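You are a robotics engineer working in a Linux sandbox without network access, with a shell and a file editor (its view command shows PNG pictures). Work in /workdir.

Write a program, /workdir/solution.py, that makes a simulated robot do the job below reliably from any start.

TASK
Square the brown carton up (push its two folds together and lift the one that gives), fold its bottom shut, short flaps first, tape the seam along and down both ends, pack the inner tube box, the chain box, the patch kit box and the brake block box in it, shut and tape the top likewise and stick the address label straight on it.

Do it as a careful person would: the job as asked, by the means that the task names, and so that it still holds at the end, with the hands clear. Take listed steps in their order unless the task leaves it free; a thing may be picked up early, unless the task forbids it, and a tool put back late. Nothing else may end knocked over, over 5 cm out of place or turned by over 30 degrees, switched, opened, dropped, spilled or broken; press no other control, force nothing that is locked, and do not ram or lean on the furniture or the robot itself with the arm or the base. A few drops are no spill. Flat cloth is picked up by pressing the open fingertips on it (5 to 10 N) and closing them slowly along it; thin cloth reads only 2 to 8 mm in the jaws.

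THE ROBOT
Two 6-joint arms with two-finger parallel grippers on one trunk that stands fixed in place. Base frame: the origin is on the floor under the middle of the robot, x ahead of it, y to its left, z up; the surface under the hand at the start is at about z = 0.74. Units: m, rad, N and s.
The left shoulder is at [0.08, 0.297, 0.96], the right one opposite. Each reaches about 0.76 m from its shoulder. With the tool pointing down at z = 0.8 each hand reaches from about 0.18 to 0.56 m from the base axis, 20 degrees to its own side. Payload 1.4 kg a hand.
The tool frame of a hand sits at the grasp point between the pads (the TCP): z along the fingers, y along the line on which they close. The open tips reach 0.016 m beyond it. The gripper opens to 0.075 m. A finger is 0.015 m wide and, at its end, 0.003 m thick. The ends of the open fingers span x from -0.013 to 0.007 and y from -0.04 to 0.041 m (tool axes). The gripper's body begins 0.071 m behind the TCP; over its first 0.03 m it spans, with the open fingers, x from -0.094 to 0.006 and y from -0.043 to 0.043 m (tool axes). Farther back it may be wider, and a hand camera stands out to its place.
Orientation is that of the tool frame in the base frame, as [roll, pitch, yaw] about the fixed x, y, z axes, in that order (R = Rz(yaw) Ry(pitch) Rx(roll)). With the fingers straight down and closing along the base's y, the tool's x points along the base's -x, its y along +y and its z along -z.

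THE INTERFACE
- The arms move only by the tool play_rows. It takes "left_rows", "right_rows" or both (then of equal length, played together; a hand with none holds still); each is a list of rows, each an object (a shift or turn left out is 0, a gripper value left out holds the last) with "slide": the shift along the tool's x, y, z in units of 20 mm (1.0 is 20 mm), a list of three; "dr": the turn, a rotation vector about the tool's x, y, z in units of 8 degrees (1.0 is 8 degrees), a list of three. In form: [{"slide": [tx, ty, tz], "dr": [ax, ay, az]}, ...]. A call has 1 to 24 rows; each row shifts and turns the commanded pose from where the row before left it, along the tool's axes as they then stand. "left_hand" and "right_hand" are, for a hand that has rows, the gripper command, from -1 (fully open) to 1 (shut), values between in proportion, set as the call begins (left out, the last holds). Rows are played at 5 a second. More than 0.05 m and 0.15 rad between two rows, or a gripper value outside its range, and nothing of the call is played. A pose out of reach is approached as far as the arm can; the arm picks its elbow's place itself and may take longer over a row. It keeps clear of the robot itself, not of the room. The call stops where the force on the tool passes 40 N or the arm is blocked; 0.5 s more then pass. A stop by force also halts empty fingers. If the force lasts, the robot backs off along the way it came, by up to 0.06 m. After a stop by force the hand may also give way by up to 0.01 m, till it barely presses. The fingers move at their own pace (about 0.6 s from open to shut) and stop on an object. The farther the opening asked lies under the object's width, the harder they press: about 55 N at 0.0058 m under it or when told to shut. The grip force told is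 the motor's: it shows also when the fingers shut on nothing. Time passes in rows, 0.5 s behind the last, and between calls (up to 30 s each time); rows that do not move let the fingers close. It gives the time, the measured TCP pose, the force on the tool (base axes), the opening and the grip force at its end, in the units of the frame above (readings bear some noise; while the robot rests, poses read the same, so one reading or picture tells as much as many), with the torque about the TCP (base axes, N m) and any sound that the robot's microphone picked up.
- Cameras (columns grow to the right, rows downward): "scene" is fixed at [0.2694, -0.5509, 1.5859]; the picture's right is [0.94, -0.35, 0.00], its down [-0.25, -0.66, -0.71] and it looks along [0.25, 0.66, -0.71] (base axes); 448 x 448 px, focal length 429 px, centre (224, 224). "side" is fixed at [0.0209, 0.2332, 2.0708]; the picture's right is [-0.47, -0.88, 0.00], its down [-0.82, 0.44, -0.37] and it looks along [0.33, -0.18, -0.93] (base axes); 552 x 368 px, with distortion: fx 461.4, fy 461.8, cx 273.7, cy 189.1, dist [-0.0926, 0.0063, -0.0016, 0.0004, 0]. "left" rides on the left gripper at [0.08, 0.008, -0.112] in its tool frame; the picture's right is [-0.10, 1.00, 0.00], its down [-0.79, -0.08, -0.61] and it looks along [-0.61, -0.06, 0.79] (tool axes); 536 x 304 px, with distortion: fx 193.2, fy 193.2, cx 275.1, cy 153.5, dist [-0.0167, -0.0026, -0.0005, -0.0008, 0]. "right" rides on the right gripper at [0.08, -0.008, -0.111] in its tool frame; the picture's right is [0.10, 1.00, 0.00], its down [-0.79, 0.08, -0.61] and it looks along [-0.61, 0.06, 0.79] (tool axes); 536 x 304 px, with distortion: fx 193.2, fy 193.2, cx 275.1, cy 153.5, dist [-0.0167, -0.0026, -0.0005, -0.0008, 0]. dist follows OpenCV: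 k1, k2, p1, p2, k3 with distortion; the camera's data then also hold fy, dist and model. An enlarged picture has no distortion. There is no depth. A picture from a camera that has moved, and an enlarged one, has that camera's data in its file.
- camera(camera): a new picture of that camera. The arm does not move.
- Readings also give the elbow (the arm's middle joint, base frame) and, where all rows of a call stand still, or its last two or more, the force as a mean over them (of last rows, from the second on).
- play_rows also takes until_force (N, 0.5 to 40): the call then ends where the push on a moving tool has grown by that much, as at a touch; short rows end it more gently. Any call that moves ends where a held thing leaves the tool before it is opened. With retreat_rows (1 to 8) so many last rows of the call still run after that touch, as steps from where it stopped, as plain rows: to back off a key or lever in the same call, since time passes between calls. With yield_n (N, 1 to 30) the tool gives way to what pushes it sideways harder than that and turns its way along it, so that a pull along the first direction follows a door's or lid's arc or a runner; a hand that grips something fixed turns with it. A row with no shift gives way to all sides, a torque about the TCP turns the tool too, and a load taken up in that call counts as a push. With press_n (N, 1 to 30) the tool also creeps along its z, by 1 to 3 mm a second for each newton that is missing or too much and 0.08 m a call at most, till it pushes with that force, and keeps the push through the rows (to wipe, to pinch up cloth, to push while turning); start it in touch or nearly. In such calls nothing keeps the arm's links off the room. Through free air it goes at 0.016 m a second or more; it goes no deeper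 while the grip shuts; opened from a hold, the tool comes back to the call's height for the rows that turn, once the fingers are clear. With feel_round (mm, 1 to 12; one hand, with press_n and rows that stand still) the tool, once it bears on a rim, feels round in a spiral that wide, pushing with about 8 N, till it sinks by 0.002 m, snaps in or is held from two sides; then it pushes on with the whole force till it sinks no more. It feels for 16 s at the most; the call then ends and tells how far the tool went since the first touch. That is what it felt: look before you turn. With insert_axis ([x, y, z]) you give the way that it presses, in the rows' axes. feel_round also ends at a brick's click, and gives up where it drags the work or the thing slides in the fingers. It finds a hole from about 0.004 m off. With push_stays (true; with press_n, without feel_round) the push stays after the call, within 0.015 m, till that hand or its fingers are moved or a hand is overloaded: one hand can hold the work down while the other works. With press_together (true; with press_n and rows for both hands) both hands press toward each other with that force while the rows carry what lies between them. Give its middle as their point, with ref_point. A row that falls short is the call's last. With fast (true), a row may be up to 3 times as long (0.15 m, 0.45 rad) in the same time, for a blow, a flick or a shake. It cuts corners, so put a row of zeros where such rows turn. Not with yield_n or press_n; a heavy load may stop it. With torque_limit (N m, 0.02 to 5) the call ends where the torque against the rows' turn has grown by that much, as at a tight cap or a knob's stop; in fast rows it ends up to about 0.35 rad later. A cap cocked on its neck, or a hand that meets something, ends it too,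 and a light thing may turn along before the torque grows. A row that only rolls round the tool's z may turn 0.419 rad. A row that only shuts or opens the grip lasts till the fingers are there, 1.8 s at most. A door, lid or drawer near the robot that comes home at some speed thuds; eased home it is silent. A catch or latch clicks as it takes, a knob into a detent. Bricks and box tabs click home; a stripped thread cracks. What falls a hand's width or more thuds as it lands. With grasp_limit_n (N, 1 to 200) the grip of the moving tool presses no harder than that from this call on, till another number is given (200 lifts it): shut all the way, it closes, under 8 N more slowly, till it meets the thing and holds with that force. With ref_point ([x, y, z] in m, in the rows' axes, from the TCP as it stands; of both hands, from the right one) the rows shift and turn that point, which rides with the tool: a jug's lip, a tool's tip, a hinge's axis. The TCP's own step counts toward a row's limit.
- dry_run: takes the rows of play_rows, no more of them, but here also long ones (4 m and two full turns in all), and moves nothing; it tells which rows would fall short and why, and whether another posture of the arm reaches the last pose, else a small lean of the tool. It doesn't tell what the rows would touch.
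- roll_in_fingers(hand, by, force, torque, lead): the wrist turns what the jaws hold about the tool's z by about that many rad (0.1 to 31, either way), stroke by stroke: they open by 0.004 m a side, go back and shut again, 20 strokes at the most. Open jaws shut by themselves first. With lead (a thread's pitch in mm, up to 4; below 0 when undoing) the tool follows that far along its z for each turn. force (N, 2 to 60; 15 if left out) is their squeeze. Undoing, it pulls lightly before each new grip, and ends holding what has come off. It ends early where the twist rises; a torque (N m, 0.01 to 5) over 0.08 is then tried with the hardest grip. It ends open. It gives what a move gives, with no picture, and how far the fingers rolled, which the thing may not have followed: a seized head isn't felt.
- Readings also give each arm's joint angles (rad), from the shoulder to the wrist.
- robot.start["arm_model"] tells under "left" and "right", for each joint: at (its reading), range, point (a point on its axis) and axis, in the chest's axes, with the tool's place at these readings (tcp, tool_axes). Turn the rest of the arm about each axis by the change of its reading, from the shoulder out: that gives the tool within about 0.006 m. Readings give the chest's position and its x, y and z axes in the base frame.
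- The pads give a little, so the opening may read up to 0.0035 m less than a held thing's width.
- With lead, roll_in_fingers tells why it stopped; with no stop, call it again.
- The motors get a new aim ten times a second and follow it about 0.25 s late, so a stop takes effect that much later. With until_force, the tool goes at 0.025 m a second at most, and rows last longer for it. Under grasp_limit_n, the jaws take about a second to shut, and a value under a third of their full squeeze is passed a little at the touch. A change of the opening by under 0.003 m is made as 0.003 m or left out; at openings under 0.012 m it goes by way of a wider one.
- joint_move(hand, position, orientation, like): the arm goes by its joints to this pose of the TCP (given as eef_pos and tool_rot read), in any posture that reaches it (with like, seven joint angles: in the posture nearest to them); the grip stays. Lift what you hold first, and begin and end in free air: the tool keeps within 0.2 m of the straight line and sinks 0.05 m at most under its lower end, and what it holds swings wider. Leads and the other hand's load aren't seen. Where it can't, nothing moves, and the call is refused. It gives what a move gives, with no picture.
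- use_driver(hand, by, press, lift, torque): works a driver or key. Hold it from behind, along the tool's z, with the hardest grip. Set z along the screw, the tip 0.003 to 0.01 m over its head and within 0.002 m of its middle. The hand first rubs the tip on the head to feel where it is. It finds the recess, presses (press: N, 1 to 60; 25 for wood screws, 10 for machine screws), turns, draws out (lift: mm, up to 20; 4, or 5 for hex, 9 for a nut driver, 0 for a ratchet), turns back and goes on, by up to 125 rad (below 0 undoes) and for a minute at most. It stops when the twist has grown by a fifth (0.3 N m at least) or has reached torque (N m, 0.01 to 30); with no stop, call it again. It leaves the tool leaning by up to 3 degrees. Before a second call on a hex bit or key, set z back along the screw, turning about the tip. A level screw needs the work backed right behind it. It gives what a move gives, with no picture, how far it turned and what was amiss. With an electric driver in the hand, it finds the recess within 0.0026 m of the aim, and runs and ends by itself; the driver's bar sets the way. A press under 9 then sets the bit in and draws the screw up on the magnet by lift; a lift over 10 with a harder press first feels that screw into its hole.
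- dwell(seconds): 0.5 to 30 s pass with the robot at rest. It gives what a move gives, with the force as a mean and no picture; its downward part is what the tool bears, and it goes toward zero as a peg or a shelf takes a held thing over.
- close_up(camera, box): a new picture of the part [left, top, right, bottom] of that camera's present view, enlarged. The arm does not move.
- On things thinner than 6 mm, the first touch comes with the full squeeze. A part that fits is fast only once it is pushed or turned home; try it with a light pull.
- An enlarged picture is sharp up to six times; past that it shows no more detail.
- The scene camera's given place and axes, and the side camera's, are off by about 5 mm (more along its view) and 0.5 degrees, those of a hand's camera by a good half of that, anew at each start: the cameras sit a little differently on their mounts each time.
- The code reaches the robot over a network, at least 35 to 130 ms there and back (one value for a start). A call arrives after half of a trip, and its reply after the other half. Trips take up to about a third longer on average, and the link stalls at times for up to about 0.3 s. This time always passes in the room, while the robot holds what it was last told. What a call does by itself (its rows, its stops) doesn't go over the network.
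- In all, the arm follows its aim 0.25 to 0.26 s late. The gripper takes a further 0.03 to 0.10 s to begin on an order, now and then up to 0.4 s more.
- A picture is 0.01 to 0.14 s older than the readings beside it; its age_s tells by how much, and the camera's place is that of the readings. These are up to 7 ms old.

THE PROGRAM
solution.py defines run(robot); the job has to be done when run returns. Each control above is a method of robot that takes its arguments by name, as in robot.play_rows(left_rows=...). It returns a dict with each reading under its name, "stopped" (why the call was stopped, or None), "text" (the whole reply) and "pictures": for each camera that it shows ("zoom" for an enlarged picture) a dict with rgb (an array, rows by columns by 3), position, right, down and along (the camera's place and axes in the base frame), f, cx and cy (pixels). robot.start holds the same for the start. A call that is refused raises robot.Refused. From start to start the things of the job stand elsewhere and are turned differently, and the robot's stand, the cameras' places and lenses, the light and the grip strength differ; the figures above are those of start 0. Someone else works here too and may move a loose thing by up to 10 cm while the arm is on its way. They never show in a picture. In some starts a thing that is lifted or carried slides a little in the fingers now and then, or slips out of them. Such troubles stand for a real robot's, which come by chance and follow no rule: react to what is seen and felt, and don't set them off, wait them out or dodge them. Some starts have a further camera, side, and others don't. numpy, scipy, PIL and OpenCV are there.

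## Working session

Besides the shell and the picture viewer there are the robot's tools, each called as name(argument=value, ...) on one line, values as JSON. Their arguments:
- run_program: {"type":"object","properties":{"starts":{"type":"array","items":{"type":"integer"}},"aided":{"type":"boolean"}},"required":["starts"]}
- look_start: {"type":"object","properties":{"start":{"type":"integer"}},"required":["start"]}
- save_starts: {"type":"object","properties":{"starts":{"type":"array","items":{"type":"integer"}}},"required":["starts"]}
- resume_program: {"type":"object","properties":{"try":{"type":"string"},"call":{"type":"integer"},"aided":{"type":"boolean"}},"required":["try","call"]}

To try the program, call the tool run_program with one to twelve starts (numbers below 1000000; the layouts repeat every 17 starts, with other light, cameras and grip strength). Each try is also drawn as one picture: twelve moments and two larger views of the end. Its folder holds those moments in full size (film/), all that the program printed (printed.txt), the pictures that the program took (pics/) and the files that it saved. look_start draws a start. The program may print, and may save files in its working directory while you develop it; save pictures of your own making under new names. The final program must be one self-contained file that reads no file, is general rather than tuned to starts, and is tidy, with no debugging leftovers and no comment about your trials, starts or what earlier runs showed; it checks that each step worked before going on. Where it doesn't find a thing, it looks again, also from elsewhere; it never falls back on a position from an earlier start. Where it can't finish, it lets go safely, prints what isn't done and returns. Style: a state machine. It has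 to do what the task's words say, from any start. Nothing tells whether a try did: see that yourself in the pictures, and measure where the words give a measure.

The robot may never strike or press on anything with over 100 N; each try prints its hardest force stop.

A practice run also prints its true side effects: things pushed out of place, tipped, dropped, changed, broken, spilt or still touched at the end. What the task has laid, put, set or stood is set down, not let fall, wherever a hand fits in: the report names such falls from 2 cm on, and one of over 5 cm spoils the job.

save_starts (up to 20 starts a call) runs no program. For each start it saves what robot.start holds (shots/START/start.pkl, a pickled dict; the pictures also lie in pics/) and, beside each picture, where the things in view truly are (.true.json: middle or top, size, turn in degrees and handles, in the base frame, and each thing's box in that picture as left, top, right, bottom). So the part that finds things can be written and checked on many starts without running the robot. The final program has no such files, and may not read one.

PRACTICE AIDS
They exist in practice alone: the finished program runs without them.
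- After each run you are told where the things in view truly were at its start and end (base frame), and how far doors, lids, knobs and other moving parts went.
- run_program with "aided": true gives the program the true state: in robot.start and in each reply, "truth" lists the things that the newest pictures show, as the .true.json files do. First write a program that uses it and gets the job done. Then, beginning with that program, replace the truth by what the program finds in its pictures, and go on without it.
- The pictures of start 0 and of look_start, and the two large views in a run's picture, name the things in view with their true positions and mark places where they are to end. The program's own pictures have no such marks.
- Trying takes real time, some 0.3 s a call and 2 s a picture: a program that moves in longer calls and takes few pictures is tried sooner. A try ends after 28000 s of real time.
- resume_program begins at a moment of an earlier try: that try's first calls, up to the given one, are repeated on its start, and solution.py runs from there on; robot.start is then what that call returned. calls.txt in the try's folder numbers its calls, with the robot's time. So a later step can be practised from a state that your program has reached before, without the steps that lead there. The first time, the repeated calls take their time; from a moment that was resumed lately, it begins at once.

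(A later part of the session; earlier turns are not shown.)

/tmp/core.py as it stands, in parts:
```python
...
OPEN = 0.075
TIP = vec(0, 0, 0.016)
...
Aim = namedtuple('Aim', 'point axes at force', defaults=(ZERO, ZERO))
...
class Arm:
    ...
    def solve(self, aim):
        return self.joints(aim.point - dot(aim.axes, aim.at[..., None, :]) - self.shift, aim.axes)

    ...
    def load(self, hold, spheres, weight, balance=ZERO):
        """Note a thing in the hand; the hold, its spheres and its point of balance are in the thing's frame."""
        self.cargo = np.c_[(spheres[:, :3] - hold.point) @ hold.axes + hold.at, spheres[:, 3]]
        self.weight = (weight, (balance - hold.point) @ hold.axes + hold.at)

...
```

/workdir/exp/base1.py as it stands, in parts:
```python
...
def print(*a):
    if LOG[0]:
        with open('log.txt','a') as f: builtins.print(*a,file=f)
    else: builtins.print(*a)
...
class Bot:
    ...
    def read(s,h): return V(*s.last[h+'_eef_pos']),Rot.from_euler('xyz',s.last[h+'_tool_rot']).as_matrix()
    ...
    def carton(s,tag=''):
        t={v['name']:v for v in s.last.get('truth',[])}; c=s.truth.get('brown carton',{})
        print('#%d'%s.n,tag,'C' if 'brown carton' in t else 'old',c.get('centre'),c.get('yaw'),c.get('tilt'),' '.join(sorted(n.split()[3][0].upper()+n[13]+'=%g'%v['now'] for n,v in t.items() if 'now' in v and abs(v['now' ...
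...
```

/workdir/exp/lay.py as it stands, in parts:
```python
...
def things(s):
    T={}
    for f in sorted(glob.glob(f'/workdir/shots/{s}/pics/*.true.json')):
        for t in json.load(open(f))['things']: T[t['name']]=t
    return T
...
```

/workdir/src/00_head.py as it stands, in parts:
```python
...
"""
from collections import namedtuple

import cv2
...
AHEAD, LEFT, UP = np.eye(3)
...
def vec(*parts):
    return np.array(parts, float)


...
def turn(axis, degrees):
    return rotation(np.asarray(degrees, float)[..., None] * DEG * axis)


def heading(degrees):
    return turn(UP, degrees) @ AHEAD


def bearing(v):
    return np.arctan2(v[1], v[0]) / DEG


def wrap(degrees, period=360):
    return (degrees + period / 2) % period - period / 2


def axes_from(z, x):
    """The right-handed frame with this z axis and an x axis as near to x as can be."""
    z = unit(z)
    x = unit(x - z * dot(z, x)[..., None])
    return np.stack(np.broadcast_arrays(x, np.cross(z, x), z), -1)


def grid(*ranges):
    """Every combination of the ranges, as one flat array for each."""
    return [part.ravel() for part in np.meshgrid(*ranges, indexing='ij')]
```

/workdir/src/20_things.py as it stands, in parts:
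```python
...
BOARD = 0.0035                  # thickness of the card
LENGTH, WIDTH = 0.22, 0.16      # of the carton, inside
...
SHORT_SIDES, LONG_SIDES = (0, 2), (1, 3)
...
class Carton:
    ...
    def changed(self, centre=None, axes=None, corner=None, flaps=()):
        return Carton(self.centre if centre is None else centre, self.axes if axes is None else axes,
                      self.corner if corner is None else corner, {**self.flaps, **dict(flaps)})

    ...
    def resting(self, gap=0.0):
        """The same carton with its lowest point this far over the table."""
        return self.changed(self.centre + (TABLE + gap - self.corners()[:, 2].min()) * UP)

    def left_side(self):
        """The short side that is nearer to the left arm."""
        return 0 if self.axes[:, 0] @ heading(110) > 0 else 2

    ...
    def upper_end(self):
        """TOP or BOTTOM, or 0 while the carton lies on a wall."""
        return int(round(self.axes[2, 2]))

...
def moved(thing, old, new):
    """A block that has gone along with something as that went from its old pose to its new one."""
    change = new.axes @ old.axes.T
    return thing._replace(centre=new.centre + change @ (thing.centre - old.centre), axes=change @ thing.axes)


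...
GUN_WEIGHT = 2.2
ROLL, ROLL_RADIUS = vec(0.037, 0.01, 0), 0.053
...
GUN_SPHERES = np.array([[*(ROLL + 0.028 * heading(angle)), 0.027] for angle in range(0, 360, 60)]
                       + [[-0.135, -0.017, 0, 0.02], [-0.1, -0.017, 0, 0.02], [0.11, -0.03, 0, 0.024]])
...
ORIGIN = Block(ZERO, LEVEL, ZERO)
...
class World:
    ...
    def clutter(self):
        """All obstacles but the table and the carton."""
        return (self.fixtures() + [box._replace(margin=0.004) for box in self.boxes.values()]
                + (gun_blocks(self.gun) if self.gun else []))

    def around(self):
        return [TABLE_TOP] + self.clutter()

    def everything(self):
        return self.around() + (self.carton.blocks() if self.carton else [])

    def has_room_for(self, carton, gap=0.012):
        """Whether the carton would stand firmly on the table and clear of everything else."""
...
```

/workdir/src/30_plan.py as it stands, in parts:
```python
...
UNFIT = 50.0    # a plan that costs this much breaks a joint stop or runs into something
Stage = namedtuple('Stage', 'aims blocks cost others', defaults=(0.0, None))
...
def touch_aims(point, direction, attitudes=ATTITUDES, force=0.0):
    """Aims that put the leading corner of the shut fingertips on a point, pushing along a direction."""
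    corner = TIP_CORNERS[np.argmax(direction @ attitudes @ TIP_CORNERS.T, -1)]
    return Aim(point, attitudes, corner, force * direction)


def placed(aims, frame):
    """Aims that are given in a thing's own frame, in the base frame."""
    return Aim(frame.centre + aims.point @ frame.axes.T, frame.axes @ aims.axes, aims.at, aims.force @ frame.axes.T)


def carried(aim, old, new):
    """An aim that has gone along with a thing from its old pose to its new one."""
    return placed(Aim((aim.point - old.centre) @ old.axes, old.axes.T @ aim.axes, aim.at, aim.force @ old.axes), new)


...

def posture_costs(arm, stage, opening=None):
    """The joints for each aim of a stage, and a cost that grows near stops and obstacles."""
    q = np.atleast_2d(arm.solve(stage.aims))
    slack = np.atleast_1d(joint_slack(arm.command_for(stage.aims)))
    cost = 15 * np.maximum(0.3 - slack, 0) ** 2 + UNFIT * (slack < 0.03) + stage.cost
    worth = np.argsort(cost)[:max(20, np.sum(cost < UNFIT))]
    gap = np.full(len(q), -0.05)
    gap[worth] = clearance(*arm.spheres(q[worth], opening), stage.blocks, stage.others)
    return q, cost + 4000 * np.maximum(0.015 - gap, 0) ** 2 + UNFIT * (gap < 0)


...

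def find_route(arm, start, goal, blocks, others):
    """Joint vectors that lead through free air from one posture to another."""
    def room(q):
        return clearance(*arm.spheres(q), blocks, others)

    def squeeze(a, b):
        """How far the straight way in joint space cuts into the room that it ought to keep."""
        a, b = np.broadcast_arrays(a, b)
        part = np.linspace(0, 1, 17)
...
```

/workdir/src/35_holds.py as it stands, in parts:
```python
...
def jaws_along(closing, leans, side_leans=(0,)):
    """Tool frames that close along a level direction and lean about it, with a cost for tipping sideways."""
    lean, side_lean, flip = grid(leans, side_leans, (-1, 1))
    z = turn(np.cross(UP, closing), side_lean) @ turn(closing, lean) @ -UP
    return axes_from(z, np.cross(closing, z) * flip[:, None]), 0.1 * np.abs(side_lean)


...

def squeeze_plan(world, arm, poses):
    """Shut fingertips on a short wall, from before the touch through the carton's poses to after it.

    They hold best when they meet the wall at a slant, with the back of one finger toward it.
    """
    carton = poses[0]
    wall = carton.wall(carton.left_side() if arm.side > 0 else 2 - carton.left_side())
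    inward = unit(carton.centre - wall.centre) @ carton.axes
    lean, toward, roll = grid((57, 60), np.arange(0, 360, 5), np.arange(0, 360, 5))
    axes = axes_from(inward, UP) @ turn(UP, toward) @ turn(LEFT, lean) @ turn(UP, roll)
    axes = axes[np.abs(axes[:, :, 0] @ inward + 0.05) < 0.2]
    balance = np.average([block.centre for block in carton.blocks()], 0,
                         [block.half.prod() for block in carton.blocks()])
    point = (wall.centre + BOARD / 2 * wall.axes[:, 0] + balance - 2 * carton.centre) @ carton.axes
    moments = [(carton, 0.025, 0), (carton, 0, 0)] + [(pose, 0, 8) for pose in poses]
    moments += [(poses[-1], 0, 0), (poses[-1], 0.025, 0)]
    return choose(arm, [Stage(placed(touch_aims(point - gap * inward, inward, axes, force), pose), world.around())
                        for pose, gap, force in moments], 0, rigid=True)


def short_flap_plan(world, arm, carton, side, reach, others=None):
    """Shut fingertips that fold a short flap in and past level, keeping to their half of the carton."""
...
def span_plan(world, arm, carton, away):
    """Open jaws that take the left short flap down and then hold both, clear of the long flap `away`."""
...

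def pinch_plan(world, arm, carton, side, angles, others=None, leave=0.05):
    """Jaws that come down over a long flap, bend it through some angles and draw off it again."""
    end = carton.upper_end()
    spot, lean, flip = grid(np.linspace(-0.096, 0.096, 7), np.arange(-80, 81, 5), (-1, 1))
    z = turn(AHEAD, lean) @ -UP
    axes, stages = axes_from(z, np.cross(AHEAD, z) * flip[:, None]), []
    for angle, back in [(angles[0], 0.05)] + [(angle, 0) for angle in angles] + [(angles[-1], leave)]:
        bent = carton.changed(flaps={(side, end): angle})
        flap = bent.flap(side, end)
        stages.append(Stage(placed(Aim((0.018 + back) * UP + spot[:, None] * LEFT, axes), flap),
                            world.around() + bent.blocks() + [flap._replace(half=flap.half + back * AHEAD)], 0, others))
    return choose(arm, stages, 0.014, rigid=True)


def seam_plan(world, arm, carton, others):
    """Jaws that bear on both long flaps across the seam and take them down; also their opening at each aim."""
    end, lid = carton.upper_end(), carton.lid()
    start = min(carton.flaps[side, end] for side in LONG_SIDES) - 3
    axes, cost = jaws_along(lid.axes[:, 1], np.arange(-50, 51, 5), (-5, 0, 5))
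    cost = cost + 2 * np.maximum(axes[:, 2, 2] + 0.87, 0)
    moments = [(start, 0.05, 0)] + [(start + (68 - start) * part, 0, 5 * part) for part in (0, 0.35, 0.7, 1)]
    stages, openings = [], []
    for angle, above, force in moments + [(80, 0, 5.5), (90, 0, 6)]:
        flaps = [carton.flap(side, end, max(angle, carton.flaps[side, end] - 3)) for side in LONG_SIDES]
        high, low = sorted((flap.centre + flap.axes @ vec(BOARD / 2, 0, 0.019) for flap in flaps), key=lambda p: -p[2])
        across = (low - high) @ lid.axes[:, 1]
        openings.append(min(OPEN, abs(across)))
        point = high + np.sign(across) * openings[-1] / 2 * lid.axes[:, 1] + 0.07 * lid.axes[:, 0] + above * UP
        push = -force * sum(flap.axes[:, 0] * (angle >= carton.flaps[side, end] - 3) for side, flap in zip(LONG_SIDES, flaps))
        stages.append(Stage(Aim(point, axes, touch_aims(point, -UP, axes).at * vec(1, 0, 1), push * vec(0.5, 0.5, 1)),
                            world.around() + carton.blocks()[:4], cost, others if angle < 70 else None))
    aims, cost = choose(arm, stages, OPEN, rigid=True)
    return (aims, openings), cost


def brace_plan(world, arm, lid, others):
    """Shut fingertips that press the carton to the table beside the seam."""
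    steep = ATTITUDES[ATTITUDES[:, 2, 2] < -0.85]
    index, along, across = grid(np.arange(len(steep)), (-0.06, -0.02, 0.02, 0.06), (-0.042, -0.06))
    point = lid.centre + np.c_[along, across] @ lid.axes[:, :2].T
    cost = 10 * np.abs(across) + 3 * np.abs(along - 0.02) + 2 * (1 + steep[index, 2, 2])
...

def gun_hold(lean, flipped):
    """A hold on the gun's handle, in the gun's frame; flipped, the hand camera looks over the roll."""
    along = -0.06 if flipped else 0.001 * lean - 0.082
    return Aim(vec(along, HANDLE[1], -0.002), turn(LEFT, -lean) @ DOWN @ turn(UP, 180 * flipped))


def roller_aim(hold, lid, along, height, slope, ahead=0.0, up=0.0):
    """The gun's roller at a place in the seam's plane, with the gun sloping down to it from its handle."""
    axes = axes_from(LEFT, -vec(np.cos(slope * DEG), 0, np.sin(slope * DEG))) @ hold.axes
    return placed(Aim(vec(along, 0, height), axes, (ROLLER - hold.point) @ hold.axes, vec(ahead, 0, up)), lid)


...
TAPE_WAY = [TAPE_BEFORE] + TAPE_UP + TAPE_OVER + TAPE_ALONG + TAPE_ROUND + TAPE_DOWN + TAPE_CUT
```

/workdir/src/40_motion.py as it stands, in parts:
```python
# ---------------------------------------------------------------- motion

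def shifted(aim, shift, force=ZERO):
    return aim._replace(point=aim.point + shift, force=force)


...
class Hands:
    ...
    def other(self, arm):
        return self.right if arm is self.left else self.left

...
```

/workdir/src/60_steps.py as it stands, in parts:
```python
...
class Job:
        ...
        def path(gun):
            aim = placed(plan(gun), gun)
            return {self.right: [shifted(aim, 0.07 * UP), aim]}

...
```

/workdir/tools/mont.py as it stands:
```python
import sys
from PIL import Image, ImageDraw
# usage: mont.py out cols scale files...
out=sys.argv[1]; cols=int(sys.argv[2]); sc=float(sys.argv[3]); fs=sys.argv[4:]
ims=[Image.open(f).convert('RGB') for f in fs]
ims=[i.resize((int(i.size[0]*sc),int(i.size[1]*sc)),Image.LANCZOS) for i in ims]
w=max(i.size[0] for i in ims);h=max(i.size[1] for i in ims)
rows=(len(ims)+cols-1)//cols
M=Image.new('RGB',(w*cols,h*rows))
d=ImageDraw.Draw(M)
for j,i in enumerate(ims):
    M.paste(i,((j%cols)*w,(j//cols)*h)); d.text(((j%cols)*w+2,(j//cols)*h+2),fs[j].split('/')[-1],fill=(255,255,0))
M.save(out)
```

```bash
cd /workdir && cat exp/e25.py exp/e27.py exp/e29.py
```

```text
def run(robot):
    D=Dev(robot,'/workdir/runs/059_start14/state98.pkl'); H=D.H; L,R=H.arms
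    C=D.tell('start'); side=1; angles=[-20,0,10,20,30,45,60,75,90,105,115,105]
    K,ck=span_plan(D,L,C,0,BOTTOM,side); log(ck,js(L,K[-1]),K[-1].axes[:,2])
    pl,cl=fold_plan(D,L,C,0,BOTTOM,angles); pr,cr=fold_plan(D,R,C,2,BOTTOM,angles,r=.052,others=L.spheres(L.solve(K[-1]),OPEN)); log(cl,cr,js(R,pr[-1]),pr[-1].axes[:,2],clearance(*R.spheres(R.solve(pr[-1]),0),[],L.spheres(L.solve(K[-1]),OPEN)))
    B=D.room()[:3]+C.blocks()
    H.travel(L,pl[0],B); H.travel(R,pr[0],B); H.settle(L,R)
    H.move({L:pl[1:],R:pr[1:]},step=.008); D.tell('folded',L,R)
    H.move({L:pl[-3:3:-1]}); c=D.tell('left off')
    C=C.changed(flaps={(0,BOTTOM):60,(2,BOTTOM):105}) if MOCK else c
    K,ck=span_plan(D,L,C,0,BOTTOM,side)
    H.travel(L,K[0],D.room()[:3]+C.blocks(),OPEN); H.settle(L); H.move({L:K[1:]},step=.008); D.tell('span',L,R); D.look()
    H.move({R:shifted(pr[-1],-.07*pr[-1].axes[:,2]+.03*UP)}); c=D.tell('right off',L); D.save()
    C=C.changed(flaps={(0,BOTTOM):90,(2,BOTTOM):90}) if MOCK else c
    poses=[C.changed(flaps={(side,BOTTOM):a}) for a in(0,15,30,45,22)]
    P,c=pinch_plan(D,R,poses,side,BOTTOM,L.spheres(L.solve(K[-1]))); log(c,js(R,P[1]))
    H.travel(R,P[0],D.room()[:3]+C.blocks(),.03); H.settle(R)
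    H.move({R:P[1]},step=.012); H.move({},grip={R:0},rest=3); D.tell('pinched',R); D.look()
    for p in P[2:-1]: H.move({R:p},step=.008); D.tell('bent',R)
    H.move({},grip={R:.03},rest=2); H.move({R:P[-1],L:shifted(K[-1],.09*UP)}); C=D.tell('free'); D.look(); D.save()
    if MOCK: C=poses[-1]
    best=None
    for a in(L,R):
        for side in(1,3):
            for yaw in(87,-93):
                poses=[C.changed(C.centre+(vec(.38,-.06,C.centre[2])-C.centre)*k,turn(UP,yaw*k)@C.axes) for k in np.linspace(0,1,8)]
                P,c=pinch_plan(D,a,poses,side,BOTTOM); c+=.05*norm(a.solve(P[1])-a.solve(P[-2]))
                if best is None or c<=best[0]: best=c,a,P,poses
    c,a,P,poses=best; B=D.room()[:3]+C.blocks(); log('swivel',a.name,c); park(H,H.other(a),B)
    H.travel(a,P[0],B,.03); H.settle(a); H.move({a:P[1]},step=.012); H.move({},grip={a:0},rest=3)
    H.move({a:P[2:-1]},step=.015); H.move({},grip={a:.03},rest=2); H.move({a:P[-1]}); C=D.tell('turned')
    if MOCK: C=poses[-1]
    sl=1 if C.wall(1).axes[1,0]>0 else 3; P={}
    for a,s in((L,sl),(R,4-sl)):
        a0=C.flaps[s,BOTTOM]; P[a],c=fold_plan(D,a,C,s,BOTTOM,[a0-20]+list(a0+(90-a0)*vec(0,.1,.25,.45,.65,.85,1))); log('cost',c)
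    B=D.room()[:3]+C.blocks()
    for a in(R,L): H.travel(a,P[a][0],B,0)
    H.settle(L,R); D.save()
    for i in range(1,8):
        H.move({a:P[a][i] for a in P},step=.006); c=D.tell('at %d'%i); log('      ',inflap(c,sl,BOTTOM,L),inflap(c,4-sl,BOTTOM,R),L.push().round(1),R.push().round(1))
        if not MOCK and norm(L.push())>14: D.look(); return
    D.look(); D.save()
    H.move({a:P[a][::-1] for a in P},step=.02); D.tell('free'); D.look(); D.save()
def run(robot):
    D=Dev(robot,'/workdir/runs/062_start14/state114.pkl'); H=D.H; L,R=H.arms
    C=D.tell('start'); side=1; K=L.aim
    poses=[C.changed(flaps={(side,BOTTOM):a}) for a in(0,15,30,45,55,67)]
    P,c=pinch_plan(D,R,poses,side,BOTTOM,L.spheres(L.solve(K)),0); log(c,js(R,P[1]),js(R,P[-2]),P[1].point,P[1].axes[:,2])
    S,c=seam_plan(D,L,poses[-1],3,BOTTOM,.05,R.spheres(R.solve(P[-2]),.03)); log(c,js(L,S[0]),js(L,S[-1]),S[0].axes[:,2],S[0].axes[:,0])
    H.travel(R,P[0],D.room()[:3]+C.blocks(),.03); H.settle(R)
    H.move({R:P[1]},step=.012); H.move({},grip={R:0},rest=3); H.move({R:P[2:-2]},step=.008); D.tell('bent',R)
    H.move({L:shifted(K,.1*UP-.01*AHEAD)}); H.move({R:P[-2]},step=.008); C=D.tell('left out',R); D.save()
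    if MOCK: C=poses[-1]
    H.travel(L,S[0],D.room()[:3]+C.blocks(),.06); H.settle(L); H.move({L:S[1:3]},step=.01)
    for s in S[3:7]: H.move({L:s},step=.008); D.tell('near',L)
    D.look()
    H.move({},grip={R:.014},rest=2); D.tell('open'); H.move({R:shifted(P[-2],-.07*LEFT)},step=.01); D.tell('right out')
    H.move({L:S[7:]},step=.008); D.tell('shut',L)
    for F in(12,16): H.move({L:S[-1]._replace(force=-F*UP)},step=.008); D.tell('F',L)
    park(H,R,D.room()[:3]+D.C.blocks()); D.tell(); D.look(); D.save()
def run(robot):
    D=Dev(robot,'/workdir/runs/064_start14/state121.pkl'); H=D.H; L,R=H.arms
    C=D.tell('start'); B=D.room()[:3]
    poses=[C.changed(flaps={(3,BOTTOM):a}) for a in(0,15,30,45,58,68,38)]
    P,c=pinch_plan(D,L,poses,3,BOTTOM,H.spheres_of_other(L)); log(c,js(L,P[1]),js(L,P[-3]),P[1].point,P[1].axes[:,2])
    H.travel(L,P[0],B+C.blocks(),.03); H.settle(L); H.move({L:P[1]},step=.012); H.move({},grip={L:0},rest=3); D.tell('pinch',L)
    H.move({L:P[2:-2]},step=.008); D.tell('bent',L); H.move({L:P[-2]}); H.move({},grip={L:.025},rest=2); H.move({L:P[-1]}); C=D.tell('free')
    if MOCK: C=poses[-1]
    A,k=across(C); k=k+2*np.maximum(A[:,2,2]+.87,0); st=[]; ops=[]; u=C.wall(3).axes[:,0]; D.save()
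    for a,up,F in((27,.05,0),(27,0,0),(42,0,2),(55,0,4),(68,0,5),(80,0,6),(90,0,8)):
        p=arc(C,3,BOTTOM,a,.06,.07); op=min(OPEN,(p-arc(C,1,BOTTOM,max(a,66),.06))@u); ops.append(op)
        st.append(Stage(Aim(p-op/2*u+up*UP,A,touch_aims(p,-UP,A).at*vec(1,0,1),-F*C.flap(3,BOTTOM,a).axes[:,0]-(a>60)*4*C.flap(1,BOTTOM,a).axes[:,0]),B+C.blocks()[:4],k,H.spheres_of_other(L) if a<70 else None))
    S,c=choose(L,st,OPEN,True); log(c,js(L,S[-1]),S[-1].axes[:,2],S[-1].axes[:,0],vec(*ops))
    H.travel(L,S[0],B+C.blocks(),OPEN); H.settle(L)
    for s,op in zip(S[1:5],ops[1:5]): H.move({L:s},step=.008,grip={L:op}); D.tell('on',L)
    H.move({},grip={R:.022},rest=2); D.tell('open'); H.move({R:shifted(R.aim,-.07*LEFT)},step=.01); D.tell('right out')
    for s,op in zip(S[5:],ops[5:]): H.move({L:s},step=.008,grip={L:op}); D.tell('shut',L)
    park(H,R,B+D.C.blocks()); D.tell('',L); D.look(); D.save()
```

```bash
cd /workdir && cat exp/e30.py exp/e32.py; cat exp/why.py; grep -n "def peek" -A14 exp/lib2.py
```

```text
def run(robot):
    D=Dev(robot,'/workdir/runs/067_start14/state143.pkl'); H=D.H; L,R=H.arms
    C=D.tell('start'); B=D.room()[:4]+C.blocks(); c=vec(.448,-.433,.769); G=turn(UP,5)
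    g=grasp_of(20); at=lambda c,G,h=0:Aim(c+G@g[0]+h*UP,G@g[1])
    H.travel(R,at(c,G,.07),B+gun_blocks(c,G),.055); H.settle(R); H.move({R:at(c,G)},step=.012); H.move({},grip={R:0},rest=4); hold_gun(R,g)
    piv=c+G@vec(.08,0,0); way=[(piv+turn(UP,a)@(c-piv),turn(UP,a)@G) for a in(0,15,30,45)]; c,G=way[-1]
    H.move({R:[at(*w,.008) for w in way]+[at(c,G)]},step=.015); log(gunstr(D,g,R)); R.cargo=R.cargo[:0]; R.weight=(0,ZERO)
    H.move({},grip={R:.055},rest=3); H.move({R:at(c,G,.08)})
    g=grasp_of(5,True); log(js(R,at(c,G)))
    H.travel(R,at(c,G,.07),B+gun_blocks(c,G),.055); H.settle(R); H.move({R:at(c,G)},step=.012); H.move({},grip={R:0},rest=4); hold_gun(R,g)
    H.move({R:at(c,G,.08)},step=.015); D.zoom('scene',c+.08*UP,.4); log(gunstr(D,g,R)); D.g=g; D.gun=c,G; D.save()
    e=C.axes[:,0]; top=(C.hinge(0,BOTTOM)+C.hinge(2,BOTTOM))/2; top[2]=.9236
    p=top-.15*e-.06*UP; H.travel(R,gun_aim(g,p,e,85),B); H.settle(R); log(gunstr(D,g,R),js(R,R.aim)); D.look(p+.05*UP); D.robot.camera(camera='right'); D.robot.camera(camera='left'); D.save()
def run(robot):
    D=Dev(robot,'/workdir/runs/069_start14/state180.pkl'); H=D.H; L,R=H.arms
    C=D.tell('start'); g=D.g; e=C.axes[:,0]; top=C.centre*vec(1,1,0)+.9236*UP; hold=L.aim
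    def go(s,h,al,Fe,Fu,tag=''):
        H.move({R:gun_aim(g,top+s*e+h*UP,e,al,Fe*e+Fu*UP)},step=.008); D.tell(tag); log('     ',s,h,al,gunstr(D,g,R),js(R,R.aim) if MOCK else '',clearance(*R.spheres(R.solve(R.aim)),[],H.spheres_of_other(R)).round(3))
    go(-.01,.012,90,1,-4)
    H.move({L:[hold._replace(force=ZERO),shifted(hold,.03*UP+.03*LEFT)]},step=.01); D.tell('left off')
    H.travel(L,L.aim_of(vec(10,-25,80,80,0,0)*DEG),D.room()+C.blocks())
    go(.05,.012,70,1,-4); go(.1,.012,60,1,-4); D.save(); go(.1135,.012,57,.5,-2); go(.122,.0085,55,0,-1); go(.1255,0,52,0,-1); D.look(top+.1*e,.35); D.save()
    go(.1255,-.02,46,-.3,-1); go(.1255,-.04,44,-.3,-1); go(.1255,-.055,44,-.3,-1); D.look(top+.1*e,.35); D.robot.camera(camera='left'); D.save()
    go(.1255,-.058,52,-.3,-1); go(.132,-.06,62,-.3,-1); go(.145,-.06,75,-.3,-1); D.look(top+.1*e,.35);  go(.19,-.06,75,0,0); D.look(top+.1*e,.35); D.robot.camera(camera='left'); D.save()
_choose=choose; WHY=[]
def choose(arm,stages,opening=None,rigid=False):
    aims,cost=_choose(arm,stages,opening,rigid); o=[]
    if cost>=UNFIT:
        for i,(s,a) in enumerate(zip(stages,aims)):
            q=arm.solve(a); c=arm.command_for(a); sp=arm.spheres(q,opening)
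            if joint_slack(c)<.03: o.append('%d:joints%s'%(i,(c/DEG).round().astype(int)))
            for k,b in list(enumerate(s.blocks))+[('arm',None)]:
                g=clearance(sp[0][:,None],sp[1][:,None],[b] if b else [],None if b else s.others)
                if g.min()<0: o.append('%d:%s sph%d/%d %.0fmm'%(i,b.centre.round(2) if b else k,g.argmin(),len(g),1e3*g.min()))
        WHY.append('%s %.0f of %d: %s'%(arm.name,cost,len(stages),'; '.join(o[:6])))
    return aims,cost
55:def peek(D,arm,X,direction,B,dist=.25,size=.25):
56-    cam=vec(.08,.008*arm.side,-.112); al=unit(vec(-.61,-.06*arm.side,.79))
57-    offs=np.array([unit(al+k*vec(-.79,0,-.61)+j*LEFT) for k in(-.4,0) for j in(-.6,0,.6)]); i,j=grid(np.arange(len(ATTITUDES)),np.arange(len(offs)))
58-    A=ATTITUDES[i]; v=dot(A,offs[j][:,None,:]); ok=v@unit(direction)>.7
59-    P,c=choose(arm,[Stage(Aim(X,A[ok],cam+dist*offs[j][ok]),[b._replace(margin=b.margin+.015) for b in B],8*(1-v[ok]@unit(direction)),D.H.spheres_of_other(arm))],None,True); log('peek',c)
60-    if c<UNFIT: D.H.travel(arm,P[0],B); D.zoom(arm.name,X,size)
```

```bash
cd /workdir && cat /tmp/ws.py; echo ------; cat /tmp/w2.py; echo -----; cat /tmp/pk.py; echo; cat exp/lay.py; python3 -c "
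import json
for t in json.load(open([f for f in __import__('glob').glob('shots/14/**/*scene*.true.json',recursive=True)][0])): print({k:v for k,v in t.items() if k!='box'} if isinstance(t,dict) else t)" | cut -c1-260
```

```text
import sys,time; sys.path.insert(0,'/tmp')
from core import *
L,R=Arm('left'),Arm('right')
for x in(.33,.38,.43):
  for y in(-.13,-.07,-.01):
    for u in(75,90,105):
      o=[]
      for end in(BOTTOM,TOP):
        W=World(); W.sign=Block(vec(max(x+.14,.5)+.14,-.1,.88),turn(LEFT,45),vec(.01,.23,.2),.01); W.walls=[Block(vec(.4,.52,1),LEVEL,vec(1,.1,1),.03)]
        C=Carton(vec(x,y,.8),turn(UP,u)@turn(AHEAD,180*(end==BOTTOM)),88); C=C.changed(flaps={(s,BOTTOM):90*(end==TOP) for s in range(4)}).resting(); lid=C.changed(axes=turn(UP,45-(u-90)/3)@C.axes).lid()
        r=[]
        for away in(1,3):
            K,ck=span_plan(W,L,C,away); oth=L.spheres(L.solve(K[-1]),OPEN)
            cr=short_flap_plan(W,R,C,2,.052,oth)[1]
            C2=C.changed(flaps={(0,end):90,(2,end):90}); P,cp=pinch_plan(W,R,C2,away,(0,30,55,67),oth,0); C3=C2.changed(flaps={(away,end):67}); oth=R.spheres(R.solve(P[-1]),.022)
            cq=pinch_plan(W,L,C3,4-away,(0,30,68,38),oth)[1]; cs=seam_plan(W,L,C3.changed(flaps={(4-away,end):31}),oth)[1]
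            r.append((ck+cr+cp+cq+cs,'far' if C.wall(away).axes[0,0]>0 else 'near',ck,cr,cp,cq,cs))
        r=min(r); cl=short_flap_plan(W,L,C,0,.062)[1]; t=[]
        for lean in(-10,5,20):
            h=gun_hold(lean,True); R.load(h,GUN_SPHERES,2.2,ROLL)
            A,c=choose(R,[Stage(roller_aim(h,lid,*m),W.around()) for m in TAPE_WAY],.02,True)
            sp=[R.spheres(R.solve(a),.02) for a in A[-8::2]]; t.append((c+(cb:=brace_plan(W,L,lid,(np.vstack([s[0] for s in sp]),np.concatenate([s[1] for s in sp])))[1]),lean,c,cb)); R.unload()
        o.append('L%3.0f %4s span%3.0f R%3.0f pinR%3.0f pinL%3.0f seam%3.0f'%(cl,*r[1:])+' tape(%3d)%3.0f br%3.0f'%min(t)[1:])
      print(x,y,u,*o,sep=' | ',flush=True)
------
import sys,time; sys.path.insert(0,'/tmp')
from core import *
L,R=Arm('left'),Arm('right')
for x,y,u in((.33,-.07,90),(.33,-.13,100),(.38,-.13,80),(.38,-.13,90),(.43,-.13,85),(.43,-.07,80)):
    for end in(BOTTOM,TOP):
        W=World(); W.sign=Block(vec(max(x+.14,.5)+.14,-.1,.88),turn(LEFT,45),vec(.01,.23,.2),.01); W.walls=[Block(vec(.4,.52,1),LEVEL,vec(1,.1,1),.03)]
        C=Carton(vec(x,y,.8),turn(UP,u)@turn(AHEAD,180*(end==BOTTOM)),88); C=C.changed(flaps={(s,BOTTOM):90*(end==TOP) for s in range(4)}).resting()
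        for away in(1,3):
            WHY.clear(); K,ck=span_plan(W,L,C,away); oth=L.spheres(L.solve(K[-1]),OPEN)
            C2=C.changed(flaps={(0,end):90,(2,end):90}); P,cp=pinch_plan(W,R,C2,away,(0,30,55,67),oth,0); C3=C2.changed(flaps={(away,end):67}); oth=R.spheres(R.solve(P[-1]),.022)
            cq=pinch_plan(W,L,C3,4-away,(0,30,68,38),oth)[1]
            print(x,y,u,end,'far' if C.wall(away).axes[0,0]>0 else 'near',WHY)
-----
import sys; sys.path.insert(0,'/workdir')
from solution import *
L,R=Arm('left'),Arm('right'); I=np.eye(3); rnd=np.random.default_rng(0)
for hd,fs,fl,up in((140,0,0,.012),(140,-35,0,.008),(140,0,-35,.008)):
  C=Carton(vec(.42,-.1,.7925),turn(UP,hd),90); B=C.blocks()[:4]+[C.flap(s,TOP,fl if s%2 else fs) for s in range(4)]
  for name,size in(('chain',(.088,.054,.03)),):
    n=300000; xy=rnd.uniform(-1,1,(n,2))*vec(.09,.06); yaw=rnd.uniform(-60,60,n)+180*rnd.integers(0,2,n); lean=rnd.uniform(-35,35,n); side=rnd.uniform(-15,15,n)
    A=C.axes@turn(UP,yaw)@turn(AHEAD,side)@turn(LEFT,lean)@DOWN
    p=C.centre+xy@C.axes[:,:2].T; p[:,2]=.747+size[2]-.013+up+size[1]/2*np.abs(np.sin(side*DEG))
    aim=Aim(p,A,TIP); q=L.solve(aim); ok=joint_slack(q)>.1
    gap=np.full(n,-1.); gap[ok]=clearance(*L.spheres(q[ok],size[1]+.008),B)
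    print(hd,name,'best gap',gap.max())
    for y in np.arange(-.06,.06,.012):
        print(' '.join('%3d'%(1e3*gap[(np.abs(xy[:,0]-x-.006)<.006)&(np.abs(xy[:,1]-y-.006)<.006)].max()) for x in np.arange(-.09,.09,.012)))
    for x in np.arange(-.06,.061,.02):
        m=np.where(np.abs(xy[:,0]-x)<.006)[0]; i=m[gap[m].argmax()]; print('  x %.2f y %.3f yaw %.0f lean %.0f side %.0f gap %.3f'%(x,xy[i,1],yaw[i],lean[i],side[i],gap[i]),(q[i]/DEG).round())

import json,glob,numpy as np,cv2,pickle
def things(s):
    T={}
    for f in sorted(glob.glob(f'/workdir/shots/{s}/pics/*.true.json')):
        for t in json.load(open(f))['things']: T[t['name']]=t
    return T
if __name__=='__main__':
    import sys; sys.path.insert(0,'exp')
    from base1 import proj
    ims=[]
    for s in range(17):
        T=things(s); c=T.get('brown carton',{})
        st=pickle.load(open(f'shots/{s}/start.pkl','rb'))
        print(s,c.get('centre'),c.get('yaw'),'label',T.get('address label',{}).get('centre'),T.get('address label',{}).get('yaw'),'side' in st['pictures'],np.round(st['pictures']['scene']['position'],2),np.round(st['left_eef_pos'],2),np.round(st['right_eef_pos'],2))
        y,x=np.meshgrid(np.arange(.6,-.7,-1/280),np.arange(.85,0,-1/280))
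        p=st['pictures'].get('side',st['pictures']['scene']); p={k:(np.array(v) if isinstance(v,list) else v) for k,v in p.items()}
        m=proj(p,np.stack([x,y,0*x+.745],-1)).astype(np.float32)
        im=cv2.remap(p['rgb'],m[...,0],m[...,1],cv2.INTER_LINEAR); cv2.putText(im,str(s),(2,15),0,.5,(255,255,0))
        for yy in(.3,0,-.3): cv2.circle(im,(int((.6-yy)*280),int((.85-.06)*280)),3,(0,255,0),-1)
        ims.append(im)
    ims+=[0*im]*3
    cv2.imwrite('view/a.png',np.vstack([np.hstack(ims[i:i+5]) for i in range(0,20,5)])[...,::-1])
time_s
things
```

```bash
cd /workdir && python3 -c "
import sys; sys.path.insert(0,'exp')
from lay import things
for n,t in things(14).items():
    if 'flap' not in n: print({k:v for k,v in t.items() if 'box' not in k})
" | cut -c1-300; ls shots/14/pics
```

```text
{'name': 'brown carton', 'centre': [0.4, -0.04, 0.742], 'size': [0.22, 0.101, 0.004], 'yaw': -90.0, 'tilt': 0, 'foot_top_z': [0.74, 0.743]}
{'name': 'inner tube box', 'centre': [0.32, 0.155, 0.761], 'size': [0.11, 0.052, 0.042], 'yaw': 2.0, 'tilt': 0, 'foot_top_z': [0.74, 0.782]}
{'name': 'brown carton inside', 'top': [0.355, -0.04, 0.823], 'size': [0.208, 0.148], 'yaw': -90.0}
{'name': 'chain box', 'centre': [0.298, 0.248, 0.755], 'size': [0.088, 0.054, 0.03], 'yaw': 59.0, 'tilt': 0, 'foot_top_z': [0.74, 0.77]}
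{'name': 'patch kit box', 'centre': [0.45, 0.15, 0.752], 'size': [0.068, 0.04, 0.024], 'yaw': -93.0, 'tilt': 0, 'foot_top_z': [0.74, 0.764]}
{'name': 'brake block box', 'centre': [0.423, 0.265, 0.755], 'size': [0.06, 0.042, 0.03], 'yaw': -76.0, 'tilt': 0, 'foot_top_z': [0.74, 0.77]}
{'name': 'address label', 'centre': [0.575, 0.19, 0.815], 'size': [0.076, 0.114, 0.0], 'yaw': -90.0, 'tilt': 0, 'foot_top_z': [0.814, 0.816]}
{'name': 'brown carton left wall', 'centre': [0.4, -0.01, 0.748], 'moves': 'turns', 'axis': [-1.0, 0.0, 0.0], 'pivot': [0.4, -0.09, 0.749], 'now': 2.0, 'shut_open': [90.0, 0.0]}
{'name': 'brown carton back wall', 'centre': [0.4, -0.2, 0.751], 'moves': 'turns', 'axis': [-1.0, 0.0, 0.0], 'pivot': [0.4, -0.31, 0.749], 'now': 178.0, 'shut_open': [90.0, 0.0]}
{'name': 'brown carton right wall', 'centre': [0.4, -0.23, 0.745], 'moves': 'turns', 'axis': [-1.0, 0.0, 0.0], 'pivot': [0.4, -0.15, 0.743], 'now': 2.0, 'shut_open': [90.0, 0.0]}
000_left.json
000_left.png
000_left.true.json
000_right.json
000_right.png
000_right.true.json
000_scene.json
000_scene.png
000_scene.true.json
000_side.json
000_side.png
000_side.true.json
```

```bash
cd /workdir && python3 tools/mont.py view/a.png 2 1 shots/14/pics/*scene.png shots/14/pics/*side.png
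```

```text
(no output)
```

View /workdir/view/a.png

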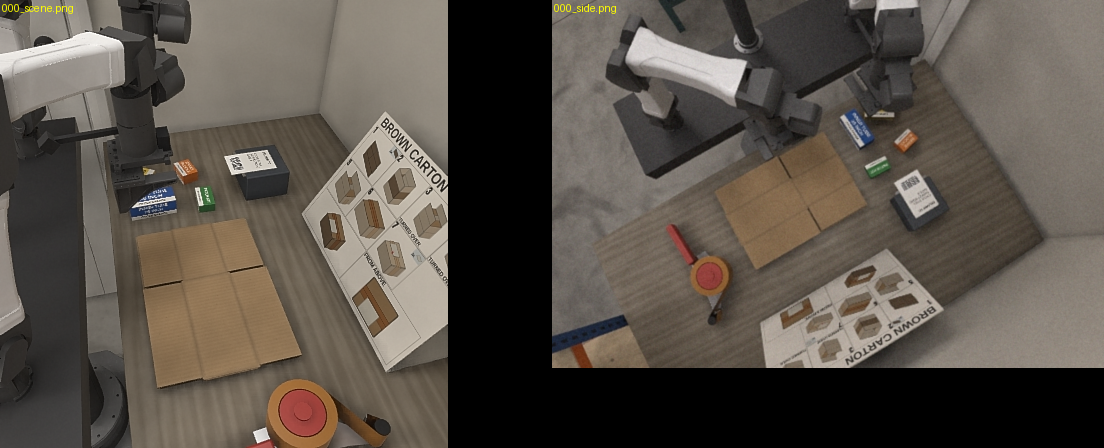

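```bash
cd /workdir && python3 - <<'EOF'
import re
def sub(f,a,b,n=1):
    s=open(f).read(); assert a in s,(f,a); open(f,'w').write(s.replace(a,b,n))
sub('src/00_head.py','from collections import namedtuple\n','from collections import Counter, namedtuple\nfrom copy import copy\n')
sub('src/30_plan.py','''def posture_costs(''','''def stack(aims):
    return Aim(*map(np.array, zip(*aims)))


def swept(arm, aims, opening=None):
    """The spheres of an arm at all these aims together."""
    centres, radii = arm.spheres(arm.solve(stack(aims)), opening)
    return centres.reshape(-1, 3), np.tile(radii, len(aims))


def posture_costs(''')
sub('src/30_plan.py','''def choose(''','''def way_cost(arm, aims, blocks, opening=None, others=None):
    costs = posture_costs(arm, Stage(stack(aims), blocks, 0, others), opening)[1]
    return costs.max() + costs.mean()


def choose(''')
sub('src/30_plan.py','''def find_route(''','''def search(options, rate, enough):
    """Rate (option, cost) pairs further, cheapest first, until one adds little enough; give the best pair."""
    best = (None, np.inf)
    for option, cost in sorted(options, key=lambda pair: pair[1]):
        if best[1] <= cost + enough or best[0] and cost >= UNFIT:
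            break
        plan, more = rate(option)
        best = min(best, (plan, cost + more), key=lambda pair: pair[1])
    return best


def find_route(''')
sub('src/20_things.py','''    def left_side(self):''','''    def at(self, place, course):
        """The same carton slid to a place on the table and turned so that it runs along this bearing."""
        return self.changed(vec(*place[:2], self.centre[2]), turn(UP, course - self.course()) @ self.axes)

    def toward(self, goal, part):
        return self.at(self.centre + (goal.centre - self.centre) * part,
                       self.course() + wrap(goal.course() - self.course()) * part)

    def bent(self, sides, angle):
        """The same carton with these of its upper flaps at another angle."""
        return self.changed(flaps={(side, self.upper_end()): angle for side in sides})

    def course(self):
        return bearing(self.along()) % 360

    def left_side(self):''')
f='src/35_holds.py'
sub(f,'''def squeeze_plan(''','''def drag_plan(world, arm, point, poses, others=None):
    """Shut fingertips that come down on a point of the carton, draw it through its poses and lift off."""
    moments = [(poses[0], 0.03, 0), (poses[0], 0, 0)] + [(pose, 0, 5) for pose in poses]
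    moments += [(poses[-1], 0, 0), (poses[-1], 0.05, 0)]
    return choose(arm, [Stage(carried(touch_aims(point + above * UP, -UP, STEEP, force), poses[0], pose),
                              world.clutter(), 2 * (1 + STEEP[:, 2, 2]), others)
                        for pose, above, force in moments], 0, rigid=True)


def tipping(carton, goal, tip):
    """The poses of a carton that is lifted a little, tipped about its long axis and set down at a goal."""
    poses = [carton.toward(goal, part) for part in np.linspace(0, 1, 10)]
    poses = [pose.changed(axes=turn(pose.along(), tip * i / 9) @ pose.axes).resting(0.012) for i, pose in enumerate(poses)]
    return [carton] + poses + [poses[-1].resting(-0.002)]


def squeeze_plan(''')
s=open(f).read()
a=s.index('def pinch_plan('); b=s.index('def gun_hold(')
s=s[:a]+'''def pinch_plan(world, arm, carton, side, angles, others=None, leave=0.05):
    """Jaws that come down over a long flap, bend it through some angles and draw off it again."""
    end = carton.upper_end()
    spot, lean, flip = grid(np.linspace(-0.096, 0.096, 7), np.arange(-80, 81, 5), (-1, 1))
    z = turn(AHEAD, lean) @ -UP
    axes, stages = axes_from(z, np.cross(AHEAD, z) * flip[:, None]), []
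    for angle, back in [(angles[0], 0.05)] + [(angle, 0) for angle in angles] + [(angles[-1], leave)]:
        flap = carton.flap(side, end, angle)
        blocks = [block._replace(margin=-0.003) for block in carton.bent([side], angle).blocks()]
        stages.append(Stage(placed(Aim((0.018 + back) * UP + spot[:, None] * LEFT, axes), flap),
                            world.around() + blocks + [flap._replace(half=flap.half + back * AHEAD)], 0, others))
    return choose(arm, stages, 0.014, rigid=True)


def seam_plan(world, arm, carton, others, swing):
    """Jaws that bear on both long flaps across the seam and take them down; also their opening at each aim.

    They are to stay there while the carton is swung round by some degrees.
    """
    end, lid = carton.upper_end(), carton.lid()
    start = min(carton.flaps[side, end] for side in LONG_SIDES) - 3
    axes, cost = jaws_along(lid.axes[:, 1], np.arange(-50, 51, 5), (-5, 0, 5))
    cost = cost + 2 * np.maximum(axes[:, 2, 2] + 0.87, 0)
    moments = [(start, 0.05, 0)] + [(start + (68 - start) * part, 0, 5 * part) for part in (0, 0.35, 0.7, 1)]
    stages, openings = [], []
    for angle, above, force in moments + [(80, 0, 5.5), (90, 0, 6)]:
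        flaps = [carton.flap(side, end, max(angle, carton.flaps[side, end] - 3)) for side in LONG_SIDES]
        high, low = sorted((flap.centre + flap.axes @ vec(BOARD / 2, 0, 0.019) for flap in flaps), key=lambda p: -p[2])
        across = (low - high) @ lid.axes[:, 1]
        openings.append(min(OPEN, abs(across)))
        point = high + np.sign(across) * openings[-1] / 2 * lid.axes[:, 1] + SEAM_SPOT * lid.axes[:, 0] + above * UP
        push = -force * sum(flap.axes[:, 0] * (angle >= carton.flaps[side, end] - 3) for side, flap in zip(LONG_SIDES, flaps))
        stages.append(Stage(Aim(point, axes, touch_aims(point, -UP, axes).at * vec(1, 0, 1), push * vec(0.5, 0.5, 1)),
                            world.around() + carton.blocks()[:4], cost, others if angle < 70 else None))
    stages.append(stages[-1]._replace(aims=stages[-1].aims._replace(axes=turn(UP, swing) @ axes)))
    aims, cost = choose(arm, stages, OPEN, rigid=True)
    return (aims[:-1], openings), cost


def shutting_cost(world, left, right, carton, first):
    """The cost of all the holds that shut the upper end, with this long flap before the other."""
    side = carton.left_side()
    span, cost = span_plan(world, left, carton, first)
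    spanning = swept(left, span[-1:], OPEN)
    hold, more = pinch_plan(world, right, carton.bent(SHORT_SIDES, 92), first, (0, 30, FIRST_BEND), spanning, 0)
    holding, half_shut = swept(right, hold[-1:], 0.022), carton.bent(SHORT_SIDES, 88).bent([first], FIRST_BEND)
    cost += more
    for plan in (lambda: pinch_plan(world, left, half_shut, 4 - first, (0, 30, SECOND_BEND, 38), holding),
                 lambda: seam_plan(world, left, half_shut.bent([4 - first], 31), holding, 135 - carton.course()),
                 lambda: short_flap_plan(world, left, carton, side, 0.062),
                 lambda: short_flap_plan(world, right, carton, 2 - side, 0.052, spanning)):
        cost += plan()[1] if cost < UNFIT else UNFIT
    return cost


def brace_plan(world, arm, lid, others):
    """Shut fingertips that press the carton to the table beside the seam."""
    index, along, across = grid(np.arange(len(STEEP)), (-0.06, -0.02, 0.02, 0.06), (0.042, 0.06))
    point = lid.centre + np.c_[along, -across] @ lid.axes[:, :2].T
    cost = 10 * across + 3 * np.abs(along - 0.02) + 2 * (1 + STEEP[index, 2, 2])
    return choose(arm, [Stage(touch_aims(point + above * UP, -UP, STEEP[index], force), world.around(), cost, spheres)
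                        for above, force, spheres in ((0.03, 0, None), (0, 13, others))], 0, rigid=True)


'''+s[b:]
s=s.replace('''

# ---------------------------------------------------------------- motion''','''

def with_gun(arm, hold):
    loaded = copy(arm)
    loaded.load(hold, GUN_SPHERES, GUN_WEIGHT, ROLL)
    loaded.opening = 0.02
    return loaded


def taping_plan(world, left, right, carton):
    """The pose to swing a shut carton into and the hold on the gun, so that the left hand can brace it to the end."""
    pivot, blocks, options = carton.centre + SEAM_SPOT * carton.along(), world.around(), []
    for ahead, aside, course in zip(*grid((-0.06, -0.03, 0, 0.03), (-0.06, -0.03, 0, 0.03), (126, 132, 138, 144))):
        pose = carton.bent(range(4), 90).at(pivot + vec(ahead, aside, 0) - SEAM_SPOT * heading(course), course)
        if world.has_room_for(pose):
            for hold in (gun_hold(lean, True) for lean in (-10, 5, 20)):
                way = [roller_aim(hold, pose.lid(), *moment) for moment in TAPE_WAY]
                cost = way_cost(with_gun(right, hold), way, blocks)
                options.append(((pose, hold, way), cost + 20 * np.hypot(ahead + 0.02, aside) + 0.05 * abs(course - 138)))

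    def braced(option):
        pose, hold, way = option
        return (pose, hold), brace_plan(world, left, pose.lid(), swept(with_gun(right, hold), way[-9::2]))[1]

    return search(options, braced, 2.5)


def slots_for(half, packed):
    """Places for the middle of a box, in the floor's frame: on the floor, or else on a larger box."""
    room = vec(LENGTH, WIDTH) / 2 - half[:2] - 0.007
    along, across = grid(np.linspace(-room[0], room[0], 9), (-0.042, -0.032, 0.032, 0.042))
    slots = [np.c_[along, across, 0 * along + half[2]]]
    for box in packed:
        if np.all(box.half[:2] > half[:2] + 0.003):
            slots.append(box.centre + (box.half + half) * UP + np.outer(np.linspace(-1, 1, 5), (box.half - half) * AHEAD))
    slots = np.vstack(slots)
    for box in packed:
        slots = slots[np.any(np.abs(slots - box.centre) > np.abs(box.axes) @ box.half + half + vec(0.005, 0.005, -0.001), 1)]
    return slots


def pack_plan(world, arm, box, floor, packed):
    """The hold on a box, in its own frame, and its pose in the carton."""
    slots = slots_for(box.half, [moved(other, floor, ORIGIN) for other in packed])
    axes, cost = jaws_along(LEFT, np.arange(-35, 36, 5), (-12, -6, 0, 6, 12))
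    slot, attitude, about = grid(np.arange(len(slots)), np.arange(len(axes)), (0, 180))
    holds = Aim(box.half * UP - 0.017 * UP, turn(UP, about) @ axes[attitude], TIP)
    inside = holds._replace(point=slots[slot] + holds.point, axes=axes[attitude])
    beside = [block for block in world.everything() if block.centre is not box.centre]
    stages = [Stage(placed(holds, box), beside, cost[attitude] + 20 * slots[slot, 2])]
    stages += [Stage(placed(shifted(inside, above * UP), floor), world.carton.blocks() + packed) for above in (0.002, 0.05, 0.1)]
    aims, cost = choose(arm, stages, 2 * box.half[1] + 0.008, rigid=True)
    hold = carried(aims[0], box, ORIGIN)
    axes = aims[1].axes @ hold.axes.T
    return (hold, box._replace(centre=aims[1].point - axes @ hold.point - 0.002 * UP, axes=axes)), cost


# ---------------------------------------------------------------- motion''') if False else s
open(f,'w').write(s)
EOF
tail -5 src/35_holds.py; head -3 src/40_motion.py
```

```text
TAPE_DOWN = [(WALL_RUN, -0.01, 42, -4, 0), (WALL_RUN, -0.06, 42, -4, -0.5)]
TAPE_CUT = [(WALL_RUN, -0.06, 42, 0, 0), (WALL_RUN + 0.065, -0.045, 60, 0, 0)]
TAPE_WAY = [TAPE_BEFORE] + TAPE_UP + TAPE_OVER + TAPE_ALONG + TAPE_ROUND + TAPE_DOWN + TAPE_CUT


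# ---------------------------------------------------------------- motion

def shifted(aim, shift, force=ZERO):
```

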